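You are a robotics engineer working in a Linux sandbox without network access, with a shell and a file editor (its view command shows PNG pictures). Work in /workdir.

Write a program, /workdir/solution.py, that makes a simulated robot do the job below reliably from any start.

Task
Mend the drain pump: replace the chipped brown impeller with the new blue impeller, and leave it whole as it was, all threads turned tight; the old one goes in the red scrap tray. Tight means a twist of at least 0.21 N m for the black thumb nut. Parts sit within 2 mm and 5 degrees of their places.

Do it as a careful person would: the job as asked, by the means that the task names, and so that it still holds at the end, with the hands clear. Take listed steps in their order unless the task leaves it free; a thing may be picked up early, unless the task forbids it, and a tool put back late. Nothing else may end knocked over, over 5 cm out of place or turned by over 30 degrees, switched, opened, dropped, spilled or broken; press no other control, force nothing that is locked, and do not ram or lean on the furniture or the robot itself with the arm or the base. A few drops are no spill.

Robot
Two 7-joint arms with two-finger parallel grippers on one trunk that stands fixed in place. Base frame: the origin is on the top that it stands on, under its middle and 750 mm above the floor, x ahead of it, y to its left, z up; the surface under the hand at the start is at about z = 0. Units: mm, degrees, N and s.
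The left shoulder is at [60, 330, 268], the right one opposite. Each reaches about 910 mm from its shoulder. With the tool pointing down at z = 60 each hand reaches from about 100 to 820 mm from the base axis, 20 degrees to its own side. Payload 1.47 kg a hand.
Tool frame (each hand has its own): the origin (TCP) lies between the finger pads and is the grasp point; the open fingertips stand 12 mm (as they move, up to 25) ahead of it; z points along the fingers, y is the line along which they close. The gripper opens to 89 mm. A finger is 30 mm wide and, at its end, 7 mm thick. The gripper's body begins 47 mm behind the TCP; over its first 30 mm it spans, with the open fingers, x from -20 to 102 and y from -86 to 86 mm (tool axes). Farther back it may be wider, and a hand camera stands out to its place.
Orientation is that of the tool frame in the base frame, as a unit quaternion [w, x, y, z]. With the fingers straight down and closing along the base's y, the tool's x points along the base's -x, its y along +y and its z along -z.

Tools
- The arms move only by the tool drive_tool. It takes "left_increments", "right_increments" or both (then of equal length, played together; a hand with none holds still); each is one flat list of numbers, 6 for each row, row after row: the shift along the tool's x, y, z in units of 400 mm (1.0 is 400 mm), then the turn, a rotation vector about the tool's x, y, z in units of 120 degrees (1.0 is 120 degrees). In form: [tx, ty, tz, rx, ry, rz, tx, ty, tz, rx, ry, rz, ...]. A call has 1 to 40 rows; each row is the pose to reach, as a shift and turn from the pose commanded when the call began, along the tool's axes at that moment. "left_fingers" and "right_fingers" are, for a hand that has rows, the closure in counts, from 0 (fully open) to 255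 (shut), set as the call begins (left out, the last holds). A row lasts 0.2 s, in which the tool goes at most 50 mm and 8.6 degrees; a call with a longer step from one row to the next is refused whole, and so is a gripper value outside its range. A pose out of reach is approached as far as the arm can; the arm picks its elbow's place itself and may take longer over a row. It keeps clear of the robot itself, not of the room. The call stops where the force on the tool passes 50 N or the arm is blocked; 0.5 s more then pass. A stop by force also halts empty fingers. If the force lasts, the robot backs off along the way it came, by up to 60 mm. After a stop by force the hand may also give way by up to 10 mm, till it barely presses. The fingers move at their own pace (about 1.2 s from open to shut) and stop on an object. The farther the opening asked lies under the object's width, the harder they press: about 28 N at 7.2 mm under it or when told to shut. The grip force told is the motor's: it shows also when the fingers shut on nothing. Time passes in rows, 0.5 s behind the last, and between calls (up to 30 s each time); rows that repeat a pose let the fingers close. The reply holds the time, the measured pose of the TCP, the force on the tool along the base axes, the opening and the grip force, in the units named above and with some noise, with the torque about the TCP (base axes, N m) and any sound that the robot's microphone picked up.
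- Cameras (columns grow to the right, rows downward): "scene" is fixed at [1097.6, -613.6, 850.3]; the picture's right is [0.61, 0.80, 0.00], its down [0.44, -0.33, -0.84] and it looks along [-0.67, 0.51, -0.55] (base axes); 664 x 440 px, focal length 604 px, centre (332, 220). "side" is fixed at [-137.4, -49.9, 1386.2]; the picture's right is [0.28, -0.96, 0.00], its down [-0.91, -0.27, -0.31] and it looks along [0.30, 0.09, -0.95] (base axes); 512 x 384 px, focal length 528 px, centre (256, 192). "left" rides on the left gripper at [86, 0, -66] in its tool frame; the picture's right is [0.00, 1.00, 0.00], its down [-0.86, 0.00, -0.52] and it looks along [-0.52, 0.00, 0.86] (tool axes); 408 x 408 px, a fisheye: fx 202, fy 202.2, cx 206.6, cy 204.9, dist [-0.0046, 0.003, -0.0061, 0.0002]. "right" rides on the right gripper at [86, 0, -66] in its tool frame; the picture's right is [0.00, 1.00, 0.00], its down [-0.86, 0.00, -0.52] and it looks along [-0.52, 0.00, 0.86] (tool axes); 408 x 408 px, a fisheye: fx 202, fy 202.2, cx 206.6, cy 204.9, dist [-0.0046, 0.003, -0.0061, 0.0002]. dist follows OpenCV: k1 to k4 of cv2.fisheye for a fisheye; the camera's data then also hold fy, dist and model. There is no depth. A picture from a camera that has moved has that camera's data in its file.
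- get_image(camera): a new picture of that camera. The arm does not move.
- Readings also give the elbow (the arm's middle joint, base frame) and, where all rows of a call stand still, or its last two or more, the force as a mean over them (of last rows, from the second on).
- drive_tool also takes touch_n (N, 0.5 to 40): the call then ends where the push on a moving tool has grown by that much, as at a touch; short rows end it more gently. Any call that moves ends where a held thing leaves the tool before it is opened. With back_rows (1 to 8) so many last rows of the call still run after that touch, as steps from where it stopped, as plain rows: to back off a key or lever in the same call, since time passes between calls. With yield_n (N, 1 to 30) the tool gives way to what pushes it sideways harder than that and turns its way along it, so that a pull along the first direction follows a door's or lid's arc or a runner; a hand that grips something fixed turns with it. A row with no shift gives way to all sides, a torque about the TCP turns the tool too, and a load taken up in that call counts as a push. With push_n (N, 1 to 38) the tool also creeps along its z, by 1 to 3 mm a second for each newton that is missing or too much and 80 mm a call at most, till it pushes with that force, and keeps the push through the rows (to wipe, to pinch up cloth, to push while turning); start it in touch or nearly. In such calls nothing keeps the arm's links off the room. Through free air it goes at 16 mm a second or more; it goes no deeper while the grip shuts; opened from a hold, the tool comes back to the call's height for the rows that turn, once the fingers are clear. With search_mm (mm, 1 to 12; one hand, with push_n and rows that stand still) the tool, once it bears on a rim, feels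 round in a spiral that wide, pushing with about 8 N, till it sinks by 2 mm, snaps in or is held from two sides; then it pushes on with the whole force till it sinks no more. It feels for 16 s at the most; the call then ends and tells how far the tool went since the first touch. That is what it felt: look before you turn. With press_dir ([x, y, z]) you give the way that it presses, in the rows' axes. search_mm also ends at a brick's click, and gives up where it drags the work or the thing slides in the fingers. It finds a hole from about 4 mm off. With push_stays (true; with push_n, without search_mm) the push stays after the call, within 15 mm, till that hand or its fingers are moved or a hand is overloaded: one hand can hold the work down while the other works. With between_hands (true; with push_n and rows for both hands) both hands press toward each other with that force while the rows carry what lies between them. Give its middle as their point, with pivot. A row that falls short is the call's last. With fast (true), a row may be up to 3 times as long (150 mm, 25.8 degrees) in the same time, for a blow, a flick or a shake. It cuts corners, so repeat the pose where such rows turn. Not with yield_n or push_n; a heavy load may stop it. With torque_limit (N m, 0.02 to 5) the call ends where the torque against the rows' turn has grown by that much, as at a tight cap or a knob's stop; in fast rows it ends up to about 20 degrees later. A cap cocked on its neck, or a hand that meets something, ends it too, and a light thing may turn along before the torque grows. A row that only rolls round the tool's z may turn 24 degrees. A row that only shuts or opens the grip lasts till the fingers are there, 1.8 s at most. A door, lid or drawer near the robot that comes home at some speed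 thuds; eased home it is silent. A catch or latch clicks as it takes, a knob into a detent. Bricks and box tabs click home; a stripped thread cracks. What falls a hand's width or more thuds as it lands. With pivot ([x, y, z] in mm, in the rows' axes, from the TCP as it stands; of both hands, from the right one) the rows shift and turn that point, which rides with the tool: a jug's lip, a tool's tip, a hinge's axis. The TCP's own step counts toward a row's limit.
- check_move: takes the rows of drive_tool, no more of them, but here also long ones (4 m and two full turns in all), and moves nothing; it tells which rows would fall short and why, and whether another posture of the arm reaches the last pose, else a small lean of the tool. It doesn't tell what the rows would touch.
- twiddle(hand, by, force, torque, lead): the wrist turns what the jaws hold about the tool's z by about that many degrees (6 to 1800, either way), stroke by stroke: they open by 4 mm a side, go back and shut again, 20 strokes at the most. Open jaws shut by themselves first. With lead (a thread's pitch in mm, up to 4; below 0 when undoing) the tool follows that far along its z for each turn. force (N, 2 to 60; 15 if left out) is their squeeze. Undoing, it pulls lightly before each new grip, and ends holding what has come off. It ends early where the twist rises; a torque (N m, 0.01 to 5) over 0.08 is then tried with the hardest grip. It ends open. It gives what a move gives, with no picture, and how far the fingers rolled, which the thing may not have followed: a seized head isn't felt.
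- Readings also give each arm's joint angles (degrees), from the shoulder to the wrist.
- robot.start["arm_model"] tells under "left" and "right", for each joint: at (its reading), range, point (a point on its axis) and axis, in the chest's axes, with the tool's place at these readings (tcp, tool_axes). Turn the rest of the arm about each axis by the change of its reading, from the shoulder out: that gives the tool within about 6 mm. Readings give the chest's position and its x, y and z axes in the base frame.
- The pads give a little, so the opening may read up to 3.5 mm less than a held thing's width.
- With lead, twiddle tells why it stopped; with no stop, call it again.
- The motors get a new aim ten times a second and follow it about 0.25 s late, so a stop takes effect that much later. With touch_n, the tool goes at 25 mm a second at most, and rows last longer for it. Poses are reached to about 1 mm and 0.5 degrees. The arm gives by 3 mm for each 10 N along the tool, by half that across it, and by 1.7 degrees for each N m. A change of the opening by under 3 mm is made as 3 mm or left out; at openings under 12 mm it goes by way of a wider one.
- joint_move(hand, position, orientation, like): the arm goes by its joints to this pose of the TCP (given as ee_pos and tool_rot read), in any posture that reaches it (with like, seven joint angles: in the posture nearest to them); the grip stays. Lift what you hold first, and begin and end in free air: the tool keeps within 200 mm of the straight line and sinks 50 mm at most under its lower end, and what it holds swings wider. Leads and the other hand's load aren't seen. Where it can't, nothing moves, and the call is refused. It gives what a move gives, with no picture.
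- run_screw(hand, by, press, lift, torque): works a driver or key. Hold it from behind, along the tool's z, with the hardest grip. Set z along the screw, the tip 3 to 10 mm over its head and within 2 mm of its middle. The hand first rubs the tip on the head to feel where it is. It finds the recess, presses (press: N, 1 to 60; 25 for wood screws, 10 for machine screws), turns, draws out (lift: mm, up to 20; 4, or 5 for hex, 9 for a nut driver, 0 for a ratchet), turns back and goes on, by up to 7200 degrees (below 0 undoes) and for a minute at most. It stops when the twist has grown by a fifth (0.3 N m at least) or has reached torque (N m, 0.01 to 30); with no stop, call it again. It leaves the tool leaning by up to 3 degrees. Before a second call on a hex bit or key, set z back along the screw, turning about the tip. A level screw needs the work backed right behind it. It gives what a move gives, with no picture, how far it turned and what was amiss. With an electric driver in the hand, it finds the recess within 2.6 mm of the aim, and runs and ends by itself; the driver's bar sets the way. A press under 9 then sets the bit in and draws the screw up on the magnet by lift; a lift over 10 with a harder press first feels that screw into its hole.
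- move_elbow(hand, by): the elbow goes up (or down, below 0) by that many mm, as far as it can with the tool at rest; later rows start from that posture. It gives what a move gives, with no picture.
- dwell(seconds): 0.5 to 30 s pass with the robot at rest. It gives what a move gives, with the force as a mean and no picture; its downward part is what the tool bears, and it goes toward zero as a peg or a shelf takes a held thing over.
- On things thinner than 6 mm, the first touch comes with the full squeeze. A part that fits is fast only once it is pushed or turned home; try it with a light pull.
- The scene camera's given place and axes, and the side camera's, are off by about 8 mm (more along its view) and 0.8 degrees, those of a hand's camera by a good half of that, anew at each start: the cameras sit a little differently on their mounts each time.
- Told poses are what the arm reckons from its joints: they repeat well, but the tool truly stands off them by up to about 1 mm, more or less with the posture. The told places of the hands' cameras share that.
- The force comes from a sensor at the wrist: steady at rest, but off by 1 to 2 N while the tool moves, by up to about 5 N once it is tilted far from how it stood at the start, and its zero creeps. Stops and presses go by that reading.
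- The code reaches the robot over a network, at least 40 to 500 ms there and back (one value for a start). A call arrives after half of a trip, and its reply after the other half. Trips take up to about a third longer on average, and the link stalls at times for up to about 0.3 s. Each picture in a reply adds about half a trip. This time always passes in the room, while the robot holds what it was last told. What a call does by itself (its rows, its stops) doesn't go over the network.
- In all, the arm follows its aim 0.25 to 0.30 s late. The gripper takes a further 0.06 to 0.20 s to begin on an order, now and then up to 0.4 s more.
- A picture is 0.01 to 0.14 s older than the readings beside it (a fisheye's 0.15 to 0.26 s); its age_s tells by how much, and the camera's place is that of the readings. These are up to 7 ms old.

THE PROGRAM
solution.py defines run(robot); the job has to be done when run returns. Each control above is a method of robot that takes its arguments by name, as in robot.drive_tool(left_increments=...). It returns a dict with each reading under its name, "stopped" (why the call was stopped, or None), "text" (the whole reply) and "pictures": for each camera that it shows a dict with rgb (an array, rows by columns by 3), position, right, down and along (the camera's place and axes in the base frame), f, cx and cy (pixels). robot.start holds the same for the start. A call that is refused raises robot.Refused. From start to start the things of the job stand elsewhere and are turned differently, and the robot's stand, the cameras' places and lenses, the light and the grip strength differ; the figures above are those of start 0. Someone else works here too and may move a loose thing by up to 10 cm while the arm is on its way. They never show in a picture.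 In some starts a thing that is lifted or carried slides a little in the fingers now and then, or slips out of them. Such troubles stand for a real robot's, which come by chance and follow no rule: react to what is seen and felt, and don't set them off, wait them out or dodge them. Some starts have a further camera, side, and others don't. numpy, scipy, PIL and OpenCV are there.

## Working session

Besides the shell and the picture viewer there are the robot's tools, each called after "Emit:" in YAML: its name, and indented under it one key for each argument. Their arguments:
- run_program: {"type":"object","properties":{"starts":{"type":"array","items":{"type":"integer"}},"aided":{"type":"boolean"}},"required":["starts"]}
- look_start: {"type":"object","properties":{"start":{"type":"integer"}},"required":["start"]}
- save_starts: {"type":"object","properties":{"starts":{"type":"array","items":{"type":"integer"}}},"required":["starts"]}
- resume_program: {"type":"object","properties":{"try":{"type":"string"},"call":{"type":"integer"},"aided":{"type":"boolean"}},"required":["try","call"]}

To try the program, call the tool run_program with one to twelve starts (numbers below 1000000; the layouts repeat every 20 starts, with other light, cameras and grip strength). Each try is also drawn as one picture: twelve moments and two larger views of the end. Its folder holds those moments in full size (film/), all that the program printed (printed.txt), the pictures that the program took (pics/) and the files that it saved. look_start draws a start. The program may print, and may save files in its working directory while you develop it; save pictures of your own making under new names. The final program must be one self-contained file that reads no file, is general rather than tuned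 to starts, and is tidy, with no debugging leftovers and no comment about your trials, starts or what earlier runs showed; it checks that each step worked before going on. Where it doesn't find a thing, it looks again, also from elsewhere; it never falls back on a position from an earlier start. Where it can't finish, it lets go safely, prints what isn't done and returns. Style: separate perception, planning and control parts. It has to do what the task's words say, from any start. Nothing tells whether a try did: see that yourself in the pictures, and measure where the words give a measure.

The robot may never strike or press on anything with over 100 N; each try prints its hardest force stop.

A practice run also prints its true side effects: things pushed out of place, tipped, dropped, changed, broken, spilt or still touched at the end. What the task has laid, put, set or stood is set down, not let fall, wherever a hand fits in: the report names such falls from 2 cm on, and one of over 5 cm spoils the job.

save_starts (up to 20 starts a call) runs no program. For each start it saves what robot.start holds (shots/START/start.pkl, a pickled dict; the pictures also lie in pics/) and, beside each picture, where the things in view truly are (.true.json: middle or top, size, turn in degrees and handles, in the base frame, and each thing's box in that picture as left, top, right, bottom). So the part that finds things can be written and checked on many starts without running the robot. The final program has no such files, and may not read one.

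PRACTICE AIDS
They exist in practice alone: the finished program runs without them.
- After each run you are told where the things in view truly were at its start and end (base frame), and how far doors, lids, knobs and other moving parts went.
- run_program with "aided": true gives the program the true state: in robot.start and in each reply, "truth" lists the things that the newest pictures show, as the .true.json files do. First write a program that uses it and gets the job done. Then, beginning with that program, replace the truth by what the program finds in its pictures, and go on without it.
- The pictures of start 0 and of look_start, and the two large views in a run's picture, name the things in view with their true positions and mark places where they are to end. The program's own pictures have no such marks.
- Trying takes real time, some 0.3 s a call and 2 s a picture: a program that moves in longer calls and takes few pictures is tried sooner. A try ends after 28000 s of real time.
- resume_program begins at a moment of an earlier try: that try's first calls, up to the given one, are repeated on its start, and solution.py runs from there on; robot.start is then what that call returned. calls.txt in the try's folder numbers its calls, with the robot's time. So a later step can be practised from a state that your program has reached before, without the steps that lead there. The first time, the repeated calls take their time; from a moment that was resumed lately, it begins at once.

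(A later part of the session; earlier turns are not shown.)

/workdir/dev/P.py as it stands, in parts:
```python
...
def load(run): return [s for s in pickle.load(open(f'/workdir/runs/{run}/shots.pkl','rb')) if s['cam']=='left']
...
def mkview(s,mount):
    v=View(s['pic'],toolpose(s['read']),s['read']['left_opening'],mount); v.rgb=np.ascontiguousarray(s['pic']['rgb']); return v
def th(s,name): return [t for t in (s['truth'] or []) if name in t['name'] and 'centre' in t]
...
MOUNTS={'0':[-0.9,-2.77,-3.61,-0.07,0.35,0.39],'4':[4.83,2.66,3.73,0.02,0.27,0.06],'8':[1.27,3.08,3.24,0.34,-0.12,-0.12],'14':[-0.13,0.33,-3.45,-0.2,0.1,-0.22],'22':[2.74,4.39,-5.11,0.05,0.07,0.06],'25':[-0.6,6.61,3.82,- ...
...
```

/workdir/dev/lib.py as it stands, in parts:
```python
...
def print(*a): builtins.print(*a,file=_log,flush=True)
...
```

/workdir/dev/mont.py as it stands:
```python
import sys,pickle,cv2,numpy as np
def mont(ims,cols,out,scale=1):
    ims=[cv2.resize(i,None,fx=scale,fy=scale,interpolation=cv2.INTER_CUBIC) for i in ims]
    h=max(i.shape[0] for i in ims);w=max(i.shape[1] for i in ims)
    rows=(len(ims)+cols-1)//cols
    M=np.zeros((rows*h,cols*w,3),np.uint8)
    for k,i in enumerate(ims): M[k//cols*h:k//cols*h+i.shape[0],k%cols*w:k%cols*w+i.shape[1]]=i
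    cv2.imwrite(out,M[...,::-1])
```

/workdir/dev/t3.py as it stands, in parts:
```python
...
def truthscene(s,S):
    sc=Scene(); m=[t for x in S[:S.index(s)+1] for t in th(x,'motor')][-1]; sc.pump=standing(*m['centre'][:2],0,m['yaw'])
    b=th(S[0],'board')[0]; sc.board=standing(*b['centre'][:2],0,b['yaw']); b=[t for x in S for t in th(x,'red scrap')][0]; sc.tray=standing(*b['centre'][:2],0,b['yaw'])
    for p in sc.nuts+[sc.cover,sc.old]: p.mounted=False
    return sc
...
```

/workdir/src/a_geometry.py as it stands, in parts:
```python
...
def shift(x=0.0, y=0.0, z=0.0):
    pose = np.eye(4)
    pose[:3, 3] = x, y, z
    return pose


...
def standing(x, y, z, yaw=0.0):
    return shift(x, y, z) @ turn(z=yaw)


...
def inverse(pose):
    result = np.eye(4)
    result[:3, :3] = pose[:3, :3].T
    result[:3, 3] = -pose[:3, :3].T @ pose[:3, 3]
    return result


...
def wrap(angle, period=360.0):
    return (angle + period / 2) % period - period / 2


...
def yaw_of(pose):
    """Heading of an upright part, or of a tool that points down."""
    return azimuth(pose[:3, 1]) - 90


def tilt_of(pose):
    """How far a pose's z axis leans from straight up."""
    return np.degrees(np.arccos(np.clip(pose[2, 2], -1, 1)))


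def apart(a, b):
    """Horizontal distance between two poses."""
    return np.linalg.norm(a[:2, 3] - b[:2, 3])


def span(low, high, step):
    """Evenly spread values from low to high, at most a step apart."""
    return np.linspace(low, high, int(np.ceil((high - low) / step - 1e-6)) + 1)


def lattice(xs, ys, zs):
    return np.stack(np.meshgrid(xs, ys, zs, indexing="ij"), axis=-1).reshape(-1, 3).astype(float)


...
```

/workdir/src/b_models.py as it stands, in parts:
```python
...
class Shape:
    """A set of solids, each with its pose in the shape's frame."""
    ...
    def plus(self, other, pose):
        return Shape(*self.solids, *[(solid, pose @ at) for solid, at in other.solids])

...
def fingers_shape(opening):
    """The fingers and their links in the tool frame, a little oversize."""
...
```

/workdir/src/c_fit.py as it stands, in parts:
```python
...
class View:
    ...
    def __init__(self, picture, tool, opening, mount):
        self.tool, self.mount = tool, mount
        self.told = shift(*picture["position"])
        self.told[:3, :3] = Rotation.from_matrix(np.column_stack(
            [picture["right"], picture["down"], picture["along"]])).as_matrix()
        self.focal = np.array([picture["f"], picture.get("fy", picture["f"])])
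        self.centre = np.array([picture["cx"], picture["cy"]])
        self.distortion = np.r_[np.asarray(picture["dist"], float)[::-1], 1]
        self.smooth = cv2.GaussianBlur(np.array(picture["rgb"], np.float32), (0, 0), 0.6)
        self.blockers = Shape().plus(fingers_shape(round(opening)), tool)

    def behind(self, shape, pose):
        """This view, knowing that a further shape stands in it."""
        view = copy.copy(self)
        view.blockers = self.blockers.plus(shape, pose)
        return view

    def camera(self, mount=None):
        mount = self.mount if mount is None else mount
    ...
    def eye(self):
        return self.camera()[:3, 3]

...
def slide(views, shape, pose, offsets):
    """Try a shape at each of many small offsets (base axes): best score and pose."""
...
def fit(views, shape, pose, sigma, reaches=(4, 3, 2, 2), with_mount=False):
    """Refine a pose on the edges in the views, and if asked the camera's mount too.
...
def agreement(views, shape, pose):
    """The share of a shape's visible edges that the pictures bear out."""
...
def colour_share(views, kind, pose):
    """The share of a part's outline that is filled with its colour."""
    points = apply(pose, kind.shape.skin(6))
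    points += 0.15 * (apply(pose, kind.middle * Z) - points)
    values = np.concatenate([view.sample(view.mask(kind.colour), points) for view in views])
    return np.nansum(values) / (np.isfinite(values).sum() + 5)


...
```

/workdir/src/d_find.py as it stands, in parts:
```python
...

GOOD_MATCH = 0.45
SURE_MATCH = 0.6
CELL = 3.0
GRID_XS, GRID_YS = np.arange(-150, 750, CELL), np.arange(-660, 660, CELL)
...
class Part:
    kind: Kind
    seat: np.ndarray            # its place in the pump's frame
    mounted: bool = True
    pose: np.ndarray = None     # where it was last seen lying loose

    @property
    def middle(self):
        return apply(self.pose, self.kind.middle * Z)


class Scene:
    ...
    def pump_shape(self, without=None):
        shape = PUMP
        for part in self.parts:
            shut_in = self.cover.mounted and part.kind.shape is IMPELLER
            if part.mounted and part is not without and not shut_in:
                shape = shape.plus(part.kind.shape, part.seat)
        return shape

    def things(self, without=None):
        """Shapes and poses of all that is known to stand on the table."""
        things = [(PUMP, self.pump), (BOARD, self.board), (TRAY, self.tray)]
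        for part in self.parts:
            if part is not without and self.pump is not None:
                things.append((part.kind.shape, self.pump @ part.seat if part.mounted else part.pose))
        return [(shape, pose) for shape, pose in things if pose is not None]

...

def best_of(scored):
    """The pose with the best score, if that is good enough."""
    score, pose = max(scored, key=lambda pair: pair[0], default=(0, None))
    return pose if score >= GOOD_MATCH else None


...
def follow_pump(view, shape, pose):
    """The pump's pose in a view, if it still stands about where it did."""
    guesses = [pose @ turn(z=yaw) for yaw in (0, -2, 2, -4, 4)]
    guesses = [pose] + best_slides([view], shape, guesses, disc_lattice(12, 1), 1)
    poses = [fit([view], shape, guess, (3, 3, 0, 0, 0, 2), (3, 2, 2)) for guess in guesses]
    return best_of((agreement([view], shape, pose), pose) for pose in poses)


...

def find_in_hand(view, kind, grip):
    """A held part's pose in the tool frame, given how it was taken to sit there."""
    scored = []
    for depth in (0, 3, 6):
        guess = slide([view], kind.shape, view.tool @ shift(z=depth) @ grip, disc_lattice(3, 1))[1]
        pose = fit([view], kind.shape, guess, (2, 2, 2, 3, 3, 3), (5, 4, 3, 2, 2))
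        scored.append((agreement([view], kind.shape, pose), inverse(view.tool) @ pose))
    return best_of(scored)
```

View /workdir/v/m.png

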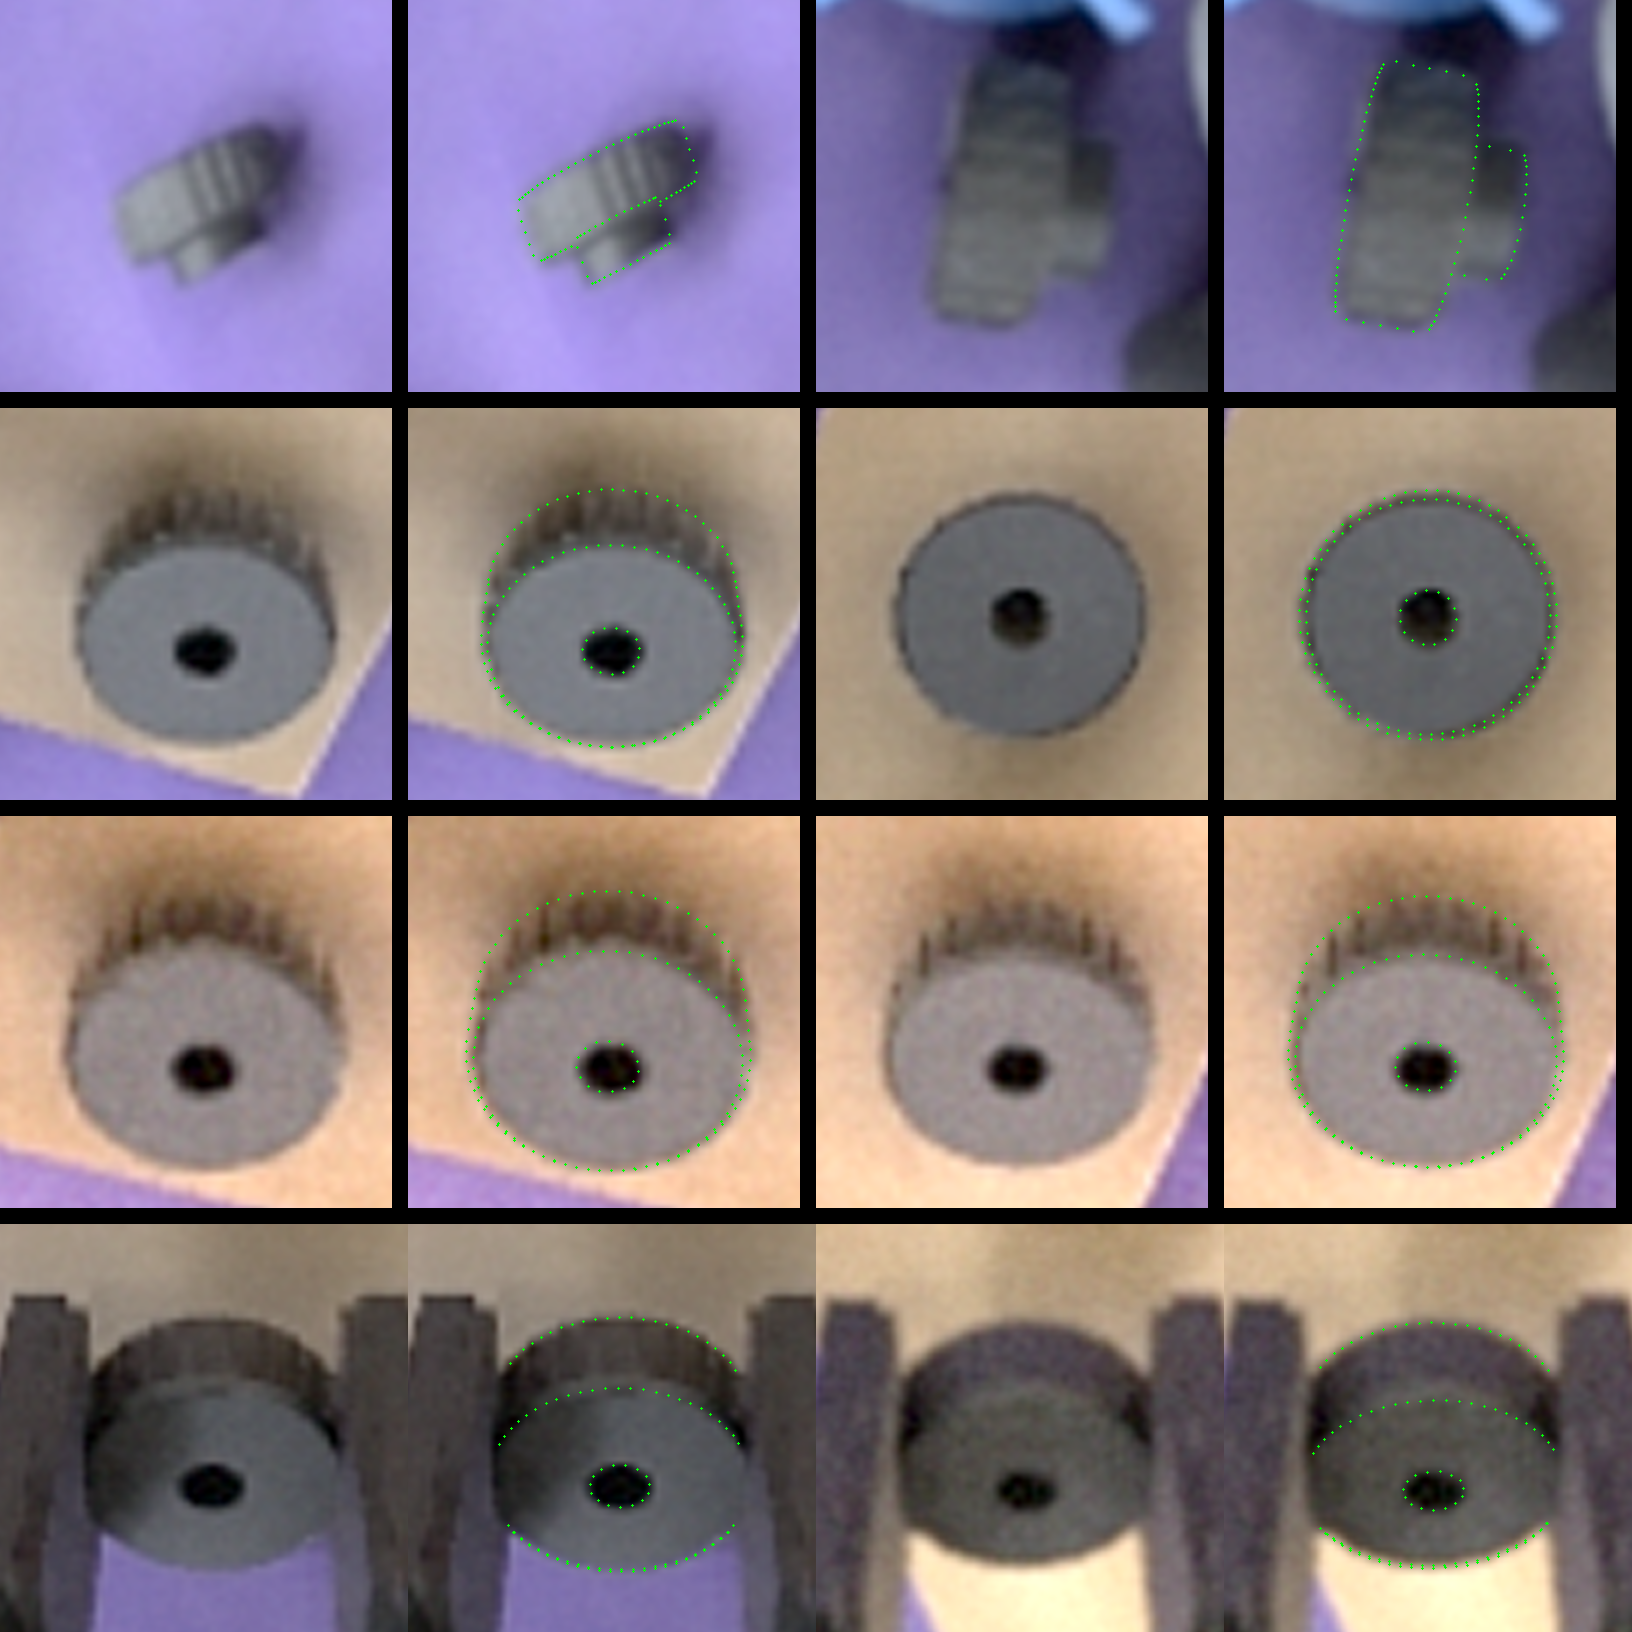

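```bash
cd /workdir/runs; for k in 0 4 8 14 22 25; do echo == $k; grep -A1 -E '^(oldlift)' 009_start$k/log.txt | head -1 | cut -c1-520; done; for k in 4 22; do echo == $k;  grep -A4 -E '^(bluein)' 009_start$k/log.txt | cut -c1-700; grep -E '^(coverin)' 009_start$k/log.txt | cut -c1-900; done; grep -h -i -E 'left the|slip|leaves|no longer' 009_start*/log.txt | cut -c1-300 | head; ls 009_start4; tail -n 15 009_start25/printed.txt
```

```text
== 0
oldlift 99.9:[2.2, 1.9, -2.5] 99.9:[2.7, 0.9, -4.8] 99.9:[3.5, -1.2, -8.5] 100.0:[4.1, -2.4, -10.6] 100.0:[2.7, -1.9, -12.9] 101.6:[-0.2, 0.6, -16.7] 103.2:[0.4, 0.2, -17.7] 104.4:[0.4, 0.1, -18.0] 106.2:[0.5, 0.2, -18.2] 107.3:[0.4, 0.2, -18.2] 109.1:[0.4, 0.2, -18.2] 110.0:[0.4, 0.4, -18.2] 111.9:[0.2, 0.2, -18.2] 113.5:[0.3, 0.3, -18.4]
== 4
oldlift 99.0:[2.1, -4.2, -2.0] 99.1:[2.7, -5.7, -4.9] 99.1:[2.1, -4.5, -5.9] 99.4:[2.0, -5.4, -8.4] 99.4:[1.9, -4.7, -9.2] 99.8:[0.8, -3.2, -10.8] 118.4:[0.6, -0.8, 2.2] 118.4:[0.5, 2.2, 13.0] 118.4:[0.9, 0.6, 10.1] 118.4:[1.2, -0.1, 8.5] 118.4:[1.3, -1.8, 5.6] 118.4:[1.2, -1.4, 4.7] 115.0:[-2.0, -0.8, -3.6] 119.8:[0.2, -0.4, -0.5]
== 8
oldlift 98.5:[1.2, -0.7, -2.7] 98.5:[1.6, -2.7, -7.1] 98.5:[1.8, -4.0, -9.2] 98.7:[1.5, -3.2, -11.7] 99.9:[1.5, -0.4, -16.1] 101.2:[1.2, -0.4, -16.5] 102.6:[0.7, 0.0, -17.6] 103.7:[1.0, 0.1, -17.7] 104.8:[0.9, 0.1, -17.7] 107.2:[0.9, 0.2, -17.7] 108.4:[0.9, 0.0, -17.5] 109.5:[0.9, 0.2, -17.7] 111.6:[0.7, -0.1, -17.4] 112.7:[0.8, 0.2, -17.7]
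== 14
oldlift 99.1:[0.2, -0.3, -2.1] 99.1:[1.2, -2.1, -5.9] 99.1:[1.8, -3.1, -7.6] 99.1:[1.6, -3.2, -10.2] 99.1:[1.2, -3.2, -11.3] 101.1:[0.4, 1.0, -16.0] 101.9:[0.7, 0.5, -16.4] 102.9:[-0.3, 0.2, -16.8] 119.9:[-0.4, 0.8, -17.7] 121.7:[0.1, 0.7, -17.2] 123.1:[0.3, 0.7, -17.5] 124.6:[-0.4, 0.3, -17.5] 126.0:[-0.2, 0.5, -17.2] 127.4:[-0.3, 0.4, -17.6]
== 22
oldlift 99.0:[0.4, -0.9, -2.5] 99.0:[1.2, -2.5, -6.8] 99.4:[1.3, -2.8, -8.0] 100.4:[2.0, -3.5, -9.2] 102.0:[2.3, -2.3, -9.1] 103.3:[2.2, -2.4, -9.3] 105.0:[2.2, -2.4, -9.3] 107.5:[1.8, -1.2, -7.1] 111.9:[0.0, 0.7, -2.3] 114.4:[0.1, -0.2, -0.3] 114.9:[0.0, -0.2, -0.5] 116.7:[0.3, -0.2, -0.3] 118.5:[0.1, -0.2, -0.3] 119.5:[0.1, 0.0, -0.5]
== 25
oldlift 99.2:[0.1, -5.2, -1.3] 99.4:[0.8, -6.2, -4.6] 99.4:[1.3, -5.3, -6.0] 99.6:[1.4, -5.3, -7.5] 99.9:[0.8, -3.6, -9.2] 100.3:[0.8, -3.2, -10.3] 117.1:[0.1, -0.2, -17.7] 110.8:[0.2, 0.0, -17.4] 112.4:[0.0, -0.2, -17.6] 113.6:[0.2, -0.1, -17.9] 114.6:[-0.1, -0.1, -17.7] 116.4:[0.2, -0.1, -17.8] 118.7:[0.2, -0.2, -17.8] 119.6:[0.1, 0.0, -17.9]
== 4
bluein 122.2:[0.4, -0.2, -0.5] 120.9:[0.3, -0.3, -0.6] 119.2:[0.1, -0.3, -0.2] 118.0:[0.2, -0.3, -0.4] 116.1:[0.4, -0.3, -0.5] 115.1:[0.4, -0.2, -0.6] 113.8:[0.4, -0.2, -0.4] 113.5:[0.1, 1.9, 3.1] 113.5:[-0.5, 2.9, 5.1] 113.4:[-0.9, 3.6, 6.7] 113.4:[-1.6, 5.6, 10.2] 113.3:[-2.0, 6.4, 11.7] None
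 pump motor [223, -261, 59] -98 0; lue impeller [224, -263, 97] 172 0; pump cover [377, -246, 26] -98 0; ck thumb nut [223, 94, 17] -21 0; ck thumb nut [270, -34, 17] -21 0; own impeller [262, 215, 14] -98 0
the left tool went since the first touch: [-1.3, 2.3, -8.7] | stopped in row 5 (left hand): it sank and bears again, or is held from two sides; the commanded pose is now the measured one
 #162 t 581.9 w1049 [223.5, -260.6, 104.5] yaw -98.1 tilt -2.5 -1.0 F [0.5, -0.9, 0.0] T [0.0, 0.02, -0.02] op 45.6 26.4 J7 138.4 stopped in row 5 (left hand): it sank and bears again, or is
blue released pump motor [223, -261, 59] -98 0; lue impeller [223, -261, 88] 172 3; pump cover [377, -246, 26] -98 0; ck thumb nut [223, 94, 17] -21 0; ck thumb nut [270, -34, 17] -21 0; own impeller [262, 215, 14] -98 0
coverin 181.8:[0.4, -0.1, -0.3] 179.7:[0.4, -0.3, -0.4] 177.9:[0.4, -0.2, -0.5] 175.6:[0.5, -0.1, -0.3] 173.8:[0.4, -0.4, -0.3] 171.6:[0.4, -0.5, -0.4] 169.7:[0.5, -0.2, -0.2] 167.6:[0.4, -0.1, -0.1] 165.9:[0.3, 0.0, -0.3] 163.6:[0.3, -0.2, -0.4] 161.4:[0.3, -0.2, -0.4] 159.5:[0.4, -0.1, -0.5] 157.5:[0.6, -0.1, -0.5] 155.5:[0.5, -0.2, -0.5] 153.7:[0.5, -0.1, -0.4] 151.7:[0.3, -0.3, -0.3] 149.6:[0.6, -0.1, -0.5] 147.8:[0.5, -0.2, -0.4] 145.5:[0.4, -0.3, -0.2] 143.4:[0.4, -0.1, -0.4] 141.3:[0.7, -0.2, -0.5] 139.2:[0.6, -0.2, -0.4] 137.5:[0.5, -0.3, -0.3] 135.6:[0.5, -0.3, -0.3] 133.5:[0.4, -0.3, -0.2] 131.6:[0.4, -0.3, -0.2] 129.7:[0.5, -0.3, -0.1] 127.5:[0.1, 0.0, -0.4]
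== 22
bluein 123.4:[0.1, -0.2, -0.2] 121.4:[0.1, 0.0, -0.2] 120.1:[0.2, 0.1, -0.2] 118.6:[0.1, 0.0, -0.3] 116.5:[0.0, -0.2, -0.4] 115.7:[0.1, -0.1, -0.2] 114.6:[0.1, -0.2, -0.2] 112.7:[-1.9, 1.1, 1.4] 112.7:[-1.4, 0.9, 2.5] 111.0:[-1.7, 1.3, 3.5] 110.6:[-2.4, 2.5, 6.3] 109.5:[-2.5, 3.1, 7.0] 108.6:[-2.8, 3.6, 7.6] 108.4:[-3.8, 3.7, 10.3] 107.1:[-3.7, 3.9, 10.4] 106.4:[-4.0, 4.3, 11.4] None
 pump motor [288, -138, 59] -45 0; lue impeller [288, -138, 88] -134 0; pump cover [443, -257, 26] -45 0; ck thumb nut [228, 45, 17] 13 0; ck thumb nut [238, 103, 17] 34 0; own impeller [256, 317, 14] -45 0
the left tool went since the first touch: [-0.4, 0.7, -7.3] | stopped in row 5 (left hand): it sank and bears again, or is held from two sides; the commanded pose is now the measured one
 #166 t 614.4 w1058 [287.1, -137.4, 99.0] yaw 135.3 tilt -2.2 -1.6 F [-1.0, 0.7, 0.3] T [-0.04, -0.08, -0.01] op 45.6 26.9 J7 2.9 stopped in row 5 (left hand): it sank and bears again, or is
blue released pump motor [288, -138, 59] -45 0; lue impeller [288, -138, 82] -134 0; pump cover [443, -257, 26] -45 0; ck thumb nut [228, 45, 17] 13 0; ck thumb nut [238, 103, 17] 34 0; own impeller [256, 317, 14] -45 0
coverin 181.6:[0.0, -0.5, -0.5] 180.2:[0.1, -0.2, -0.4] 177.9:[-0.1, -0.2, -0.7] 175.8:[-0.8, -0.1, -0.3] 173.7:[-0.5, -0.2, -0.3] 172.4:[-0.2, -0.3, -0.4] 170.2:[-0.1, -0.1, -0.7] 168.1:[-0.1, -0.3, -0.5] 165.7:[-0.1, -0.3, -0.5] 163.4:[-0.1, -0.2, -0.4] 162.4:[-0.2, -0.1, -0.4] 160.2:[-1.4, 0.2, -0.4] 157.2:[-0.3, -0.1, -0.7] 156.4:[0.0, -0.2, -0.8] 154.0:[0.1, -0.1, -0.6] 151.9:[0.1, -0.2, -0.5] 149.8:[0.1, -0.3, -0.5] 148.2:[-1.3, 0.5, -0.6] 146.1:[-0.6, -0.1, -0.6] 143.7:[-0.3, -0.4, -0.6] 142.6:[-0.1, -0.4, -0.5] 139.9:[-0.8, -1.0, -0.8] 137.6:[-0.5, -0.5, -0.3] 136.1:[-0.2, -0.4, -0.3] 133.7:[-2.3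, 0.3, -0.2] 133.6:[-1.3, 1.0, 3.1] 133.6:[-2.2, 2.5, 7.1] 133.6:[-3.6, 4.5, 11.3] None
closed #239 t 826.6 w1397 [191.8, -55.5, 109.1] yaw -170.4 tilt 1.0 0.7 F [1.3, 0.1, 0.1] T [-0.03, 0.14, 0.01] op 0.0 22.9 J7 114.5 stopped in row 1 (left hand): the held thing left the tool; 
calls.txt
film
film.png
log.txt
pics
printed.txt
shots.pkl
solution.py
```

```bash
cd /workdir/runs; cat 012_start0/log.txt | cut -c1-420 | head -8; grep -h -o 'would fall short.*' 010_start*/log.txt 011_start*/log.txt 012_start*/log.txt | cut -c1-330 | sort | uniq | head -8; grep -h -B1 -A3 'lift' 009_start25/log.txt | cut -c1-330 | head -24; head -30 009_start4/calls.txt | cut -c1-200
```

```text
std 25 260 -135 -94 phi -46.0 q [-133.   31.  137.  141.   17.   88.   55.] e0.0 [-128.   34.  133.  141.   14.   87.   58.] every row is in reach
std 50 260 -135 -94 phi -46.0 q [-111.   50.  121.  142.    2.   85.   73.] e0.0 [-110.   50.  120.  142.    1.   84.   74.] every row is in reach
std 25 223 -248 -73 phi -35.0 q [ 41. -28. -50. 135.   5. 102.  37.] e0.0 [ 39. -26. -48. 135.   6. 102.  35.] every row is in reach
std 50 223 -248 -73 phi -35.0 q [ 62. -47. -64. 135.  -6. 102.  55.] e0.0 [ 60. -43. -62. 135.  -4. 102.  52.] every row is in reach
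std 25 283 -192 -76 phi -35.0 q [ 69. -24. -67. 127.   9.  97.  44.] e0.0 [ 66. -21. -65. 127.  10.  97.  41.] every row is in reach
std 50 283 -192 -76 phi -35.0 q [ 83. -46. -73. 127.  -5.  96.  62.] e0.0 [ 81. -41. -73. 127.  -2.  96.  59.] every row is in reach
std 25 316 -129 -67 phi -35.0 q [-84.  22.  96. 120.  12.  92.  50.] e0.0 [-84.  22.  96. 120.  12.  92.  50.] every row is in reach
std 50 316 -129 -67 phi -35.0 q [-79.  45.  99. 120.  -3.  90.  68.] e0.0 [-79.  43.  99. 120.  -2.  91.  66.] every row is in reach
would fall short: row 1 (row 1: the arm would meet the other arm; short by 123.0 mm and 0.0 degrees; another posture of the arm reaches the last pose) | right hand would fall short: row 4, 5 (row 4: joint 7 at its end (1 is at the shoulder); short by 29.0 mm and 132.0 degrees; another posture of the arm reaches the last pose)
would fall short: row 1 (row 1: the arm would meet the other arm; short by 192.0 mm and 0.0 degrees; another posture of the arm reaches the last pose)
would fall short: row 1, 2 (row 1: the arm would meet the other arm; short by 183.0 mm and 0.0 degrees; another posture of the arm reaches the last pose) | right hand would fall short: row 3, 4, 5 (row 3: the arm would meet the other arm; short by 40.0 mm and 167.0 degrees; another posture of the arm reaches the last pose)
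would fall short: row 1, 2 (row 1: the arm would meet the other arm; short by 184.0 mm and 0.0 degrees; another posture of the arm reaches the last pose) | right hand would fall short: row 4, 5 (row 4: the arm would meet the other arm; short by 22.0 mm and 122.0 degrees; another posture of the arm reaches the last pose)
would fall short: row 1, 2 (row 1: the arm would meet the other arm; short by 190.0 mm and 0.0 degrees; another posture of the arm reaches the last pose) | right hand would fall short: row 3, 4, 5 (row 3: the arm would meet the other arm; short by 29.0 mm and 124.0 degrees; another posture of the arm reaches the last pose)
would fall short: row 1, 2 (row 1: the arm would meet the other arm; short by 190.0 mm and 0.0 degrees; another posture of the arm reaches the last pose) | right hand would fall short: row 3, 4, 5 (row 3: the arm would meet the other arm; short by 30.0 mm and 122.0 degrees; another posture of the arm reaches the last pose)
would fall short: row 1, 2 (row 1: the arm would meet the other arm; short by 190.0 mm and 0.0 degrees; another posture of the arm reaches the last pose) | right hand would fall short: row 3, 4, 5 (row 3: the arm would meet the other arm; short by 30.0 mm and 145.0 degrees; another posture of the arm reaches the last pose)
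would fall short: row 1, 2 (row 1: the arm would meet the other arm; short by 190.0 mm and 0.0 degrees; another posture of the arm reaches the last pose) | right hand would fall short: row 3, 4, 5 (row 3: the arm would meet the other arm; short by 31.0 mm and 120.0 degrees; another posture of the arm reaches the last pose)
 #21 t 216.1 w431 [194.1, -130.9, 144.9] yaw -100.4 tilt -0.6 -0.4 F [0.3, -0.2, -0.6] T [0.03, 0.02, 0.0] op 27.6 27.7 J7 156.3 it has come off its thread and is still held
lift ck thumb nut [194, -131, 150] 45 0; ck thumb nut [293, -179, 114] -26 0
 #25 t 217.2 w435 [194.2, -130.7, 169.4] yaw -100.4 tilt -0.6 -0.2 F [0.0, -0.2, -0.4] T [0.02, -0.02, 0.0] op 27.6 28.1 J7 155.4 
low ck thumb nut [128, 64, 13] -179 90; ck thumb nut [293, -179, 114] -26 0
touch #30 t 224.5 w445 [288.6, 39.0, 32.4] yaw -100.4 tilt -0.5 -0.3 F [0.2, -0.2, -0.1] T [0.02, 0.01, 0.01] op 0.0 14.8 J7 132.9 stopped in row 14 (left hand): the force on the tool changed
--
 #42 t 421.0 w797 [292.9, -179.1, 146.2] yaw -90.6 tilt -0.5 -0.6 F [0.1, -0.3, -0.4] T [0.02, 0.01, 0.0] op 26.9 27.7 J7 156.1 it has come off its thread and is still held
lift ck thumb nut [128, 64, 13] -179 90; ck thumb nut [293, -179, 152] 61 1
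 #46 t 422.2 w800 [292.9, -179.1, 171.6] yaw -90.6 tilt -0.5 -0.6 F [0.1, -0.4, -0.8] T [0.05, 0.0, 0.01] op 26.9 27.8 J7 156.0 
low ck thumb nut [128, 64, 13] -179 90; ck thumb nut [352, 45, 35] 61 1
touch #51 t 429.0 w809 [353.0, 43.7, 36.2] yaw -90.6 tilt -0.4 -0.6 F [0.2, -0.2, -0.4] T [0.03, 0.01, 0.0] op 26.5 27.6 J7 133.0 stopped in row 12 (left hand): the force on the tool changed
--
closed #65 t 447.6 w824 [245.9, -155.4, 134.1] yaw 154.2 tilt -0.1 -0.1 F [0.1, -0.1, -0.2] T [0.01, 0.01, 0.01] op 28.8 27.8 J7 46.2 
coverlift 135.9:[0.1, -0.2, -0.8] 138.8:[0.0, 0.0, -0.9] 140.5:[0.2, -0.1, -1.0] 142.4:[0.2, -0.1, -1.0] 143.9:[0.1, -0.1, -1.1] 147.0:[0.2, -0.1, -1.0]
coverlift 158.0:[0.3, 0.0, -1.0] 170.3:[0.1, -0.2, -1.1] 182.0:[0.2, 0.0, -1.0] 194.7:[0.2, -0.2, -1.0]
 pump motor [246, -156, 59] -26 0; lue impeller [292, 130, 18] -112 0; pump cover [238, -166, 159] -26 0; ck thumb nut [128, 64, 13] -179 90; ck thumb nut [353, 44, 17] 64 0; own impeller [246, -156, 82] -26 0
low pump cover [403, -261, 47] -26 0
touch #83 t 470.8 w852 [411.5, -249.7, 62.2] yaw 154.3 tilt -0.1 -0.1 F [-0.1, 0.1, 0.2] T [-0.01, -0.04, 0.0] op 28.8 28.4 J7 35.6 stopped in row 13 (left hand): the force on the tool changed
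--
closed #97 t 489.2 w867 [245.4, -155.6, 99.2] yaw 153.7 tilt -0.1 -0.1 F [0.0, -5.1, -0.4] T [0.07, -0.02, -0.05] op 45.5 27.0 J7 47.9 
oldlift 99.2:[0.1, -5.2, -1.3] 99.4:[0.8, -6.2, -4.6] 99.4:[1.3, -5.3, -6.0] 99.6:[1.4, -5.3, -7.5] 99.9:[0.8, -3.6, -9.2] 100.3:[0.8, -3.2, -10.3] 117.1:[0.1, -0.2, -17.7] 110.8:[0.2, 0.0, -17.4] 112.4:[0.0, -0.2, -17.6] 113.6:[0.2, -0.1, -17.9] 114.6:[-0.1, -0.1, -17.7] 116.4:[0.2, -0.1, -17.8] 118.7:[0.2, -0.2, -17.8] 119.6:[
 pump motor [247, -157, 77] -25 3; lue impeller [292, 130, 18] -112 0; pump cover [404, -261, 26] -26 0; ck thumb nut [128, 64, 13] -179 90; ck thumb nut [353, 44, 17] 64 0; own impeller [248, -156, 102] -25 0
low own impeller [329, 301, 121] -26 28
touch #122 t 516.7 w902 [325.1, 303.6, 124.4] yaw 154.3 tilt -0.9 -0.7 F [0.0, -0.5, 0.1] T [0.02, 0.01, 0.0] op 45.5 26.8 J7 -8.3 stopped in row 2 (left hand): the force on the tool changed 
1 1.5 s drive_tool
2 3.7 s drive_tool
3 7.8 s joint_move
4 8.0 s get_image
5 8.2 s get_image
6 8.4 s get_image
7 10.5 s drive_tool
8 12.4 s drive_tool
9 12.5 s get_image
10 16.9 s drive_tool
11 17.0 s get_image
12 20.0 s drive_tool
13 20.1 s get_image
14 23.1 s drive_tool
15 23.2 s get_image
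16 25.7 s drive_tool
17 25.9 s get_image
18 27.2 s drive_tool
19 91.8 s twiddle
20 154.4 s twiddle
21 215.3 s twiddle
22 215.4 s get_image
23 216.6 s drive_tool
24 216.7 s get_image
25 216.9 s get_image
26 219.9 s drive_tool
27 221.5 s drive_tool
28 221.6 s get_image
29 221.8 s get_image
30 224.9 s drive_tool
```

```bash
cd /workdir; python - <<'EOF'
p='src/c_fit.py'; s=open(p).read()
s=s.replace('''        self.blockers = Shape().plus(fingers_shape(round(opening)), tool)
''','''        self.blockers = Shape().plus(fingers_shape(round(opening)), tool)

    def from_tool(self):
        """This view with the tool's frame in place of the base frame."""
        view = copy.copy(self)
        view.tool, view.told = np.eye(4), inverse(self.tool) @ self.told
        view.blockers = Shape().plus(self.blockers, inverse(self.tool))
        return view
''')
open(p,'w').write(s)

p='src/d_find.py'; s=open(p).read()
a=s.index('def find_in_hand')
s=s[:a]+'''def find_on_pegs(view, scene, part):
    """How high a part stands over its seat on the pump; None if it isn't there."""
    kind, seat = part.kind, scene.pump @ part.seat
    view = view.behind(scene.pump_shape(without=part), scene.pump)
    guess = slide([view], kind.shape, seat, lattice((0,), (0,), span(0, 16, 1)))[1]
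    pose = fit([view], kind.shape, guess, (0, 0, 3, 0, 0, 2), (3, 2, 2))
    score = agreement([view], kind.shape, pose) * min(1, colour_share([view], kind, pose) / 0.5)
    return pose[2, 3] - seat[2, 3] if score >= FAINT_MATCH else None


def find_in_hand(view, kind, grip, may_have_slid):
    """A held part's pose in the tool frame, refined from `grip`.

    One picture can't tell the distance well. So a part that has just been taken is
    held to its known depth along the fingers, and one that may have slid down them
    is held to its place across them.
    """
    views = [view.from_tool()]
    xs, zs, sigma = (span(-3, 3, 1), (0,), (2, 1, 0, 2, 2, 3))
    if may_have_slid:
        xs, zs, sigma = ((0,), span(-2, 8, 1), (0, 1, 3, 2, 2, 3))
    guess = slide(views, kind.shape, grip, lattice(xs, (-1, 0, 1), zs))[1]
    poses = [fit(views, kind.shape, start, sigma, (5, 4, 3, 2, 2)) for start in (grip, guess)]
    return best_of(((agreement(views, kind.shape, pose), pose) for pose in poses), FAINT_MATCH)


'''
s=s.replace('''def best_of(scored):
    """The pose with the best score, if that is good enough."""
    score, pose = max(scored, key=lambda pair: pair[0], default=(0, None))
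    return pose if score >= GOOD_MATCH else None''','''def best_of(scored, least=GOOD_MATCH):
    """The pose with the best score, if that is good enough."""
    score, pose = max(scored, key=lambda pair: pair[0], default=(0, None))
    return pose if score >= least else None''')
s=s.replace("GOOD_MATCH = 0.45\nSURE_MATCH = 0.6\n","FAINT_MATCH, GOOD_MATCH, SURE_MATCH = 0.35, 0.45, 0.6\n")
s=s.replace('''    pose: np.ndarray = None     # where it was last seen lying loose
''','''    lift: float = 0.0           # how high it stands over that place while it is mounted
    pose: np.ndarray = None     # where it was last seen lying loose

    @property
    def place(self):
        return shift(z=self.lift) @ self.seat
''')
s=s.replace("shape = shape.plus(part.kind.shape, part.seat)","shape = shape.plus(part.kind.shape, part.place)")
s=s.replace("self.pump @ part.seat if part.mounted else part.pose))","self.pump @ part.place if part.mounted else part.pose))")
open(p,'w').write(s)
EOF
cat > dev/t5.py <<'EOF'
from P import *
from t3 import truthscene
for k in sys.argv[1:]:
    S=load('009_start'+k); mount=np.array(MOUNTS[k]); S=[type('S',(dict,),{'__eq__':lambda a,b:a is b})(s) for s in S]; n=0; G=None
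    for i,s in enumerate(S):
        tag=s['tag']; v=mkview(s,mount); sc=truthscene(s,S)
        if i>30 and k not in('22','4'): 
            if tag not in('blue_grip','blue_over','cover_grip2','cover_over','nut_grip2','nut_over'): continue
        def pump(v,parts):
            for p in parts: p.mounted=True
            T=follow_pump(v,sc.pump_shape(),sc.pump)
            if T is None: return 'pump NONE'
            e=T[:2,3]-sc.pump[:2,3]; y=wrap(yaw_of(T)-yaw_of(sc.pump)); sc.pump=T; return 'pump %s %.1f ag %.2f'%(e,y,agreement([v],sc.pump_shape(),T))
        def peg(part):
            z=find_on_pegs(v,sc,part); P=shift(z=z or 0)@sc.pump@part.seat; vb=v.behind(sc.pump_shape(without=part),sc.pump)
            return 'lift %s ag %.2f col %.2f'%(None if z is None else round(z,1),agreement([vb],part.kind.shape,P),colour_share([vb],part.kind,P))
        if tag=='nuthover':
            sc.cover.mounted=True; nuts=sorted(sc.nuts,key=lambda p:apart(sc.pump@p.seat,v.tool))
            print(k,i,tag,pump(v,nuts if n==0 else nuts[:1]),peg(nuts[0]),'other',peg(nuts[1])); n+=1
        if tag=='coverhover': print(k,i,tag,pump(v,[sc.cover]),peg(sc.cover),'nonut',peg(sc.nuts[0]),peg(sc.nuts[1]))
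        if tag=='oldhover': print(k,i,tag,pump(v,[sc.old]),peg(sc.old),'nocover',peg(sc.cover),'noblue',peg(sc.new))
        if tag=='new': print(k,i,tag,pump(v,[sc.new]),peg(sc.new))
        if tag=='bare': print(k,i,tag,pump(v,[]),'noold',peg(sc.old))
        for t0,t1,kind,name in(('blue_grip','blue_over',NEW_IMPELLER,'blue'),('cover_grip2','cover_over',PUMP_COVER,'cover'),('nut_grip2','nut_over',THUMB_NUT,'nut')):
            if tag in(t0,t1):
                L=th(s,name)
                if not L or s['read']['left_opening']<10: continue
                tt=min(L,key=lambda t:np.linalg.norm(t['centre']-v.tool[:3,3]))
            if tag==t0:
                P=standing(*v.tool[:2,3],tt['foot_top_z'][0],tt['yaw']); G=find_in_hand(v,kind,inverse(v.tool)@P,False)
            elif tag==t1 and G is not None: G=find_in_hand(v,kind,G,True)
            else: continue
            if G is None: print(k,i,tag,'NONE'); continue
            P=v.tool@G; o=''
            if tag==t1 and k in('22',):
                o=pump(v.behind(kind.shape,P),{'blue':[],'cover':[sc.new],'nut':[sc.cover]}[name])
            print(k,i,tag,G[:3,3],'tilt %.1f'%(180-tilt_of(G)),'ag %.2f'%agreement([v],kind.shape,P),'err',P[:3,3]-[*tt['centre'][:2],tt['foot_top_z'][0]],'yaw %.1f'%wrap(yaw_of(P)-tt['yaw']),o)
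EOF
cd dev; (timeout 500 python t5.py 0 4 8 > /tmp/a.txt 2>&1 & timeout 500 python t5.py 14 22 25 > /tmp/b.txt 2>&1; wait); cat /tmp/a.txt /tmp/b.txt
```

```text
0 6 nuthover pump [-0.7  -0.45] 0.4 ag 0.76 lift -0.0 ag 0.79 col 0.97 other lift -0.1 ag 0.70 col 0.93
0 12 nuthover pump [-0.66 -0.43] 0.3 ag 0.75 lift -0.2 ag 0.79 col 0.96 other lift None ag 0.22 col 0.30
0 20 coverhover pump [-0.55 -0.2 ] 0.2 ag 0.70 lift 0.0 ag 0.65 col 0.89 nonut lift None ag 0.39 col 0.15 lift None ag 0.31 col 0.80
0 28 oldhover pump [-0.52 -0.45] 0.3 ag 0.79 lift -0.0 ag 0.67 col 0.84 nocover lift None ag 0.25 col 0.43 noblue lift None ag 0.68 col 0.00
0 40 blue_grip [ 0.97  0.   27.1 ] tilt 0.9 ag 0.75 err [0.37 0.17 0.  ] yaw 0.0 
0 41 blue_over [ 0.97 -0.11 27.47] tilt 1.7 ag 0.63 err [-0.07 -0.23 -0.27] yaw 0.3 
0 46 cover_grip2 [-1.9   0.45 56.49] tilt 0.5 ag 0.69 err [13.42 -3.63 -0.02] yaw 0.3 
0 47 cover_over [-1.9  -0.06 56.25] tilt 0.4 ag 0.67 err [12.88 -4.07  1.05] yaw 0.0 
0 50 nut_grip2 [-0.09 -0.07 25.3 ] tilt 0.7 ag 0.72 err [-0.25  0.56 -0.  ] yaw 0.0 
0 51 nut_over [-0.09  0.08 25.25] tilt 0.8 ag 0.83 err [-0.38 -0.44 -0.05] yaw -4.7 
0 54 nut_grip2 [-0.15  0.1  27.7 ] tilt 1.1 ag 0.67 err [-0.34 -0.43  0.  ] yaw 0.0 
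0 55 nut_over [-0.15  0.21 27.61] tilt 1.2 ag 0.82 err [-0.41 -0.54  0.09] yaw 0.7 
4 6 nuthover pump [ 0.59 -0.17] 0.7 ag 0.77 lift 0.1 ag 0.77 col 0.86 other lift 0.2 ag 0.75 col 0.48
4 12 nuthover pump [ 0.48 -0.59] 0.6 ag 0.76 lift -0.1 ag 0.70 col 0.88 other lift None ag 0.23 col 0.02
4 20 coverhover pump [ 0.15 -0.43] 0.4 ag 0.73 lift 0.1 ag 0.71 col 0.86 nonut lift None ag 0.36 col 0.02 lift None ag 0.30 col 0.17
4 28 oldhover pump [ 0.08 -0.23] 0.6 ag 0.80 lift -0.0 ag 0.68 col 0.85 nocover lift None ag 0.33 col 0.18 noblue lift None ag 0.68 col 0.00
4 35 bare pump [ 0.95 -0.44] -0.1 ag 0.88 noold lift None ag 0.25 col 0.00
4 36 bare pump [ 0.97 -0.22] -0.2 ag 0.86 noold lift None ag 0.24 col 0.00
4 40 blue_grip [ 0.98  0.48 25.9 ] tilt 1.3 ag 0.72 err [ 0.44 -0.12 -0.  ] yaw 0.5 
4 41 blue_over [ 0.98 -0.24 25.26] tilt 1.6 ag 0.70 err [0.7  1.3  1.14] yaw 0.3 
4 43 new pump [ 1.08 -0.58] -0.2 ag 0.71 lift 6.8 ag 0.78 col 0.93
4 46 cover_grip2 [-1.98  0.31 61.9 ] tilt 0.3 ag 0.72 err [13.86 -5.31 -0.  ] yaw 0.5 
4 50 nut_grip2 [ 2.57  0.62 24.9 ] tilt 1.0 ag 0.72 err [ 0.39 -0.26 -0.01] yaw 0.0 
4 51 nut_over [ 2.57  0.38 25.29] tilt 1.3 ag 0.80 err [ 0.45 -0.43  0.21] yaw -6.2 
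4 54 nut_grip2 [-0.25  0.4  26.8 ] tilt 1.1 ag 0.75 err [ 0.33 -0.35  0.  ] yaw -0.0 
4 55 nut_over [-0.25  0.26 27.11] tilt 1.4 ag 0.83 err [ 0.79  0.26 -0.71] yaw 0.1 
8 6 nuthover pump [-0.21  0.08] -0.1 ag 0.72 lift 0.2 ag 0.67 col 0.96 other lift None ag 0.00 col 0.00
8 12 nuthover pump [-0.37  0.31] -0.1 ag 0.70 lift -0.3 ag 0.73 col 0.97 other lift None ag 0.17 col 0.41
8 20 coverhover pump [-0.43  0.24] -0.2 ag 0.73 lift -0.0 ag 0.69 col 0.89 nonut lift None ag 0.26 col 0.28 lift None ag 0.30 col 0.70
8 28 oldhover pump [-0.63 -0.01] -0.2 ag 0.81 lift 0.1 ag 0.69 col 0.79 nocover lift None ag 0.31 col 0.42 noblue lift None ag 0.70 col 0.00
8 40 blue_grip [-1.45  0.08 27.2 ] tilt 1.0 ag 0.67 err [-0.68  0.21 -0.01] yaw -0.4 
8 41 blue_over [-1.45  0.13 27.83] tilt 0.9 ag 0.73 err [-0.07 -0.2  -0.34] yaw -0.1 
8 54 nut_grip2 [-1.53 -0.13 30.6 ] tilt 0.7 ag 0.77 err [-0.31  0.41 -0.  ] yaw -0.0 
8 55 nut_over [-1.53 -0.21 30.68] tilt 1.2 ag 0.85 err [-0.26  0.67  0.22] yaw 0.6 
14 6 nuthover pump [0.18 0.25] 0.2 ag 0.74 lift 0.0 ag 0.79 col 0.88 other lift 0.1 ag 0.72 col 0.94
14 12 nuthover pump [-0.54  0.22] 0.1 ag 0.75 lift 0.1 ag 0.77 col 0.97 other lift None ag 0.20 col 0.05
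14 20 coverhover pump [-0.03 -0.13] 0.1 ag 0.72 lift 0.0 ag 0.67 col 0.91 nonut lift None ag 0.23 col 0.85 lift None ag 0.24 col 0.14
14 28 oldhover pump [-0.06 -0.01] 0.1 ag 0.79 lift -0.1 ag 0.68 col 0.85 nocover lift None ag 0.27 col 0.38 noblue lift None ag 0.68 col 0.00
14 40 blue_grip [-0.4  -0.33 24.8 ] tilt 0.6 ag 0.66 err [0.28 0.32 0.  ] yaw -0.1 
14 41 blue_over [-0.4  -0.07 25.17] tilt 0.5 ag 0.66 err [0.04 0.33 0.23] yaw -0.2 
14 46 cover_grip2 [ 0.06 -0.54 57.1 ] tilt 0.3 ag 0.72 err [14.08 -0.64 -0.  ] yaw -0.0 
14 47 cover_over [ 0.06 -0.18 57.27] tilt 0.2 ag 0.73 err [13.98 -0.51  1.04] yaw -0.0 
14 50 nut_grip2 [-0.18  0.17 25.3 ] tilt 0.8 ag 0.72 err [0.33 0.05 0.  ] yaw 0.0 
14 51 nut_over [-0.18  0.4  25.49] tilt 1.0 ag 0.85 err [ 0.45 -0.23  0.01] yaw 0.6 
14 54 nut_grip2 [-0.04 -0.07 27.6 ] tilt 0.9 ag 0.70 err [-0.36  0.17  0.  ] yaw -0.0 
14 55 nut_over [-0.04  0.15 28.4 ] tilt 1.1 ag 0.83 err [ 0.18 -0.06 -0.3 ] yaw -0.0 
22 6 nuthover pump [-0.09 -0.4 ] -0.1 ag 0.76 lift 0.2 ag 0.75 col 0.96 other lift 0.3 ag 0.75 col 0.97
22 12 nuthover pump [ 0.03 -0.02] 0.2 ag 0.75 lift 0.2 ag 0.77 col 0.96 other lift None ag 0.00 col 0.00
22 20 coverhover pump [-0.02 -0.42] 0.1 ag 0.76 lift 0.1 ag 0.74 col 0.93 nonut lift None ag 0.33 col 0.41 lift None ag 0.15 col 0.25
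22 28 oldhover pump [-0.28 -0.3 ] -0.0 ag 0.80 lift -0.0 ag 0.71 col 0.86 nocover lift None ag 0.31 col 0.21 noblue lift None ag 0.71 col 0.00
22 35 bare pump [0.05 0.02] -0.0 ag 0.84 noold lift None ag 0.15 col 0.00
22 36 bare pump [-0.24 -0.17] 0.0 ag 0.85 noold lift None ag 0.15 col 0.00
22 40 blue_grip [ 0.18  0.01 27.6 ] tilt 0.5 ag 0.68 err [0.29 0.39 0.  ] yaw -0.0 
22 41 blue_over [ 0.18  0.31 27.8 ] tilt 0.3 ag 0.71 err [-0.64 -0.37  0.1 ] yaw -0.7 pump [-0.46 -0.34] -0.1 ag 0.82
22 43 new pump [-0.04 -0.36] 0.1 ag 0.84 lift -0.5 ag 0.83 col 0.94
22 46 cover_grip2 [ 0.28  0.1  61.5 ] tilt 0.2 ag 0.75 err [11.15  7.64 -0.  ] yaw 0.2 
22 47 cover_over [ 0.28 -0.04 61.86] tilt 0.1 ag 0.72 err [11.65  7.73  0.44] yaw 0.2 pump [-0.26 -0.39] -0.1 ag 0.86
22 50 nut_grip2 [-1.52  0.31 25.6 ] tilt 1.0 ag 0.75 err [-0.42 -0.26 -0.  ] yaw 0.0 
22 51 nut_over [-1.52  0.26 25.93] tilt 0.8 ag 0.84 err [-1.15 -0.92  0.16] yaw -0.4 pump [ 0.03 -0.31] 0.2 ag 0.76
22 54 nut_grip2 [ 0.6   0.34 28.2 ] tilt 0.9 ag 0.73 err [ 0.11  0.01 -0.  ] yaw -0.0 
22 55 nut_over [ 0.6   0.06 28.25] tilt 0.9 ag 0.83 err [-0.64 -0.42 -0.15] yaw 0.0 pump [-0.73 -0.23] 0.3 ag 0.77
25 6 nuthover pump [ 0.4  -0.94] 0.1 ag 0.71 lift 0.7 ag 0.74 col 0.88 other lift 0.7 ag 0.78 col 0.89
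25 12 nuthover pump [ 0.11 -0.46] 0.2 ag 0.69 lift 0.2 ag 0.68 col 0.88 other lift None ag 0.00 col 0.00
25 20 coverhover pump [ 0.66 -0.26] 0.3 ag 0.73 lift 0.0 ag 0.67 col 0.97 nonut lift None ag 0.27 col 0.35 lift None ag 0.23 col 0.26
25 28 oldhover pump [ 0.75 -0.47] 0.2 ag 0.81 lift 0.0 ag 0.70 col 0.78 nocover lift None ag 0.25 col 0.38 noblue lift None ag 0.70 col 0.00
25 40 blue_grip [-0.22  0.2  26.9 ] tilt 0.5 ag 0.70 err [-0.58  0.09  0.  ] yaw 0.6 
25 46 cover_grip2 [ 1.03  0.19 62.9 ] tilt 0.4 ag 0.72 err [ 8.53 11.   -0.  ] yaw 0.4 
25 47 cover_over [ 1.03  0.07 63.15] tilt 0.4 ag 0.67 err [ 8.7  10.54 -0.15] yaw 0.4 
25 50 nut_grip2 [ 1.96  0.15 25.2 ] tilt 1.0 ag 0.74 err [-0.59  0.09 -0.  ] yaw -0.0 
25 51 nut_over [ 1.96 -0.05 25.23] tilt 1.5 ag 0.83 err [-0.46 -0.26 -0.33] yaw -0.0 
25 54 nut_grip2 NONE
```

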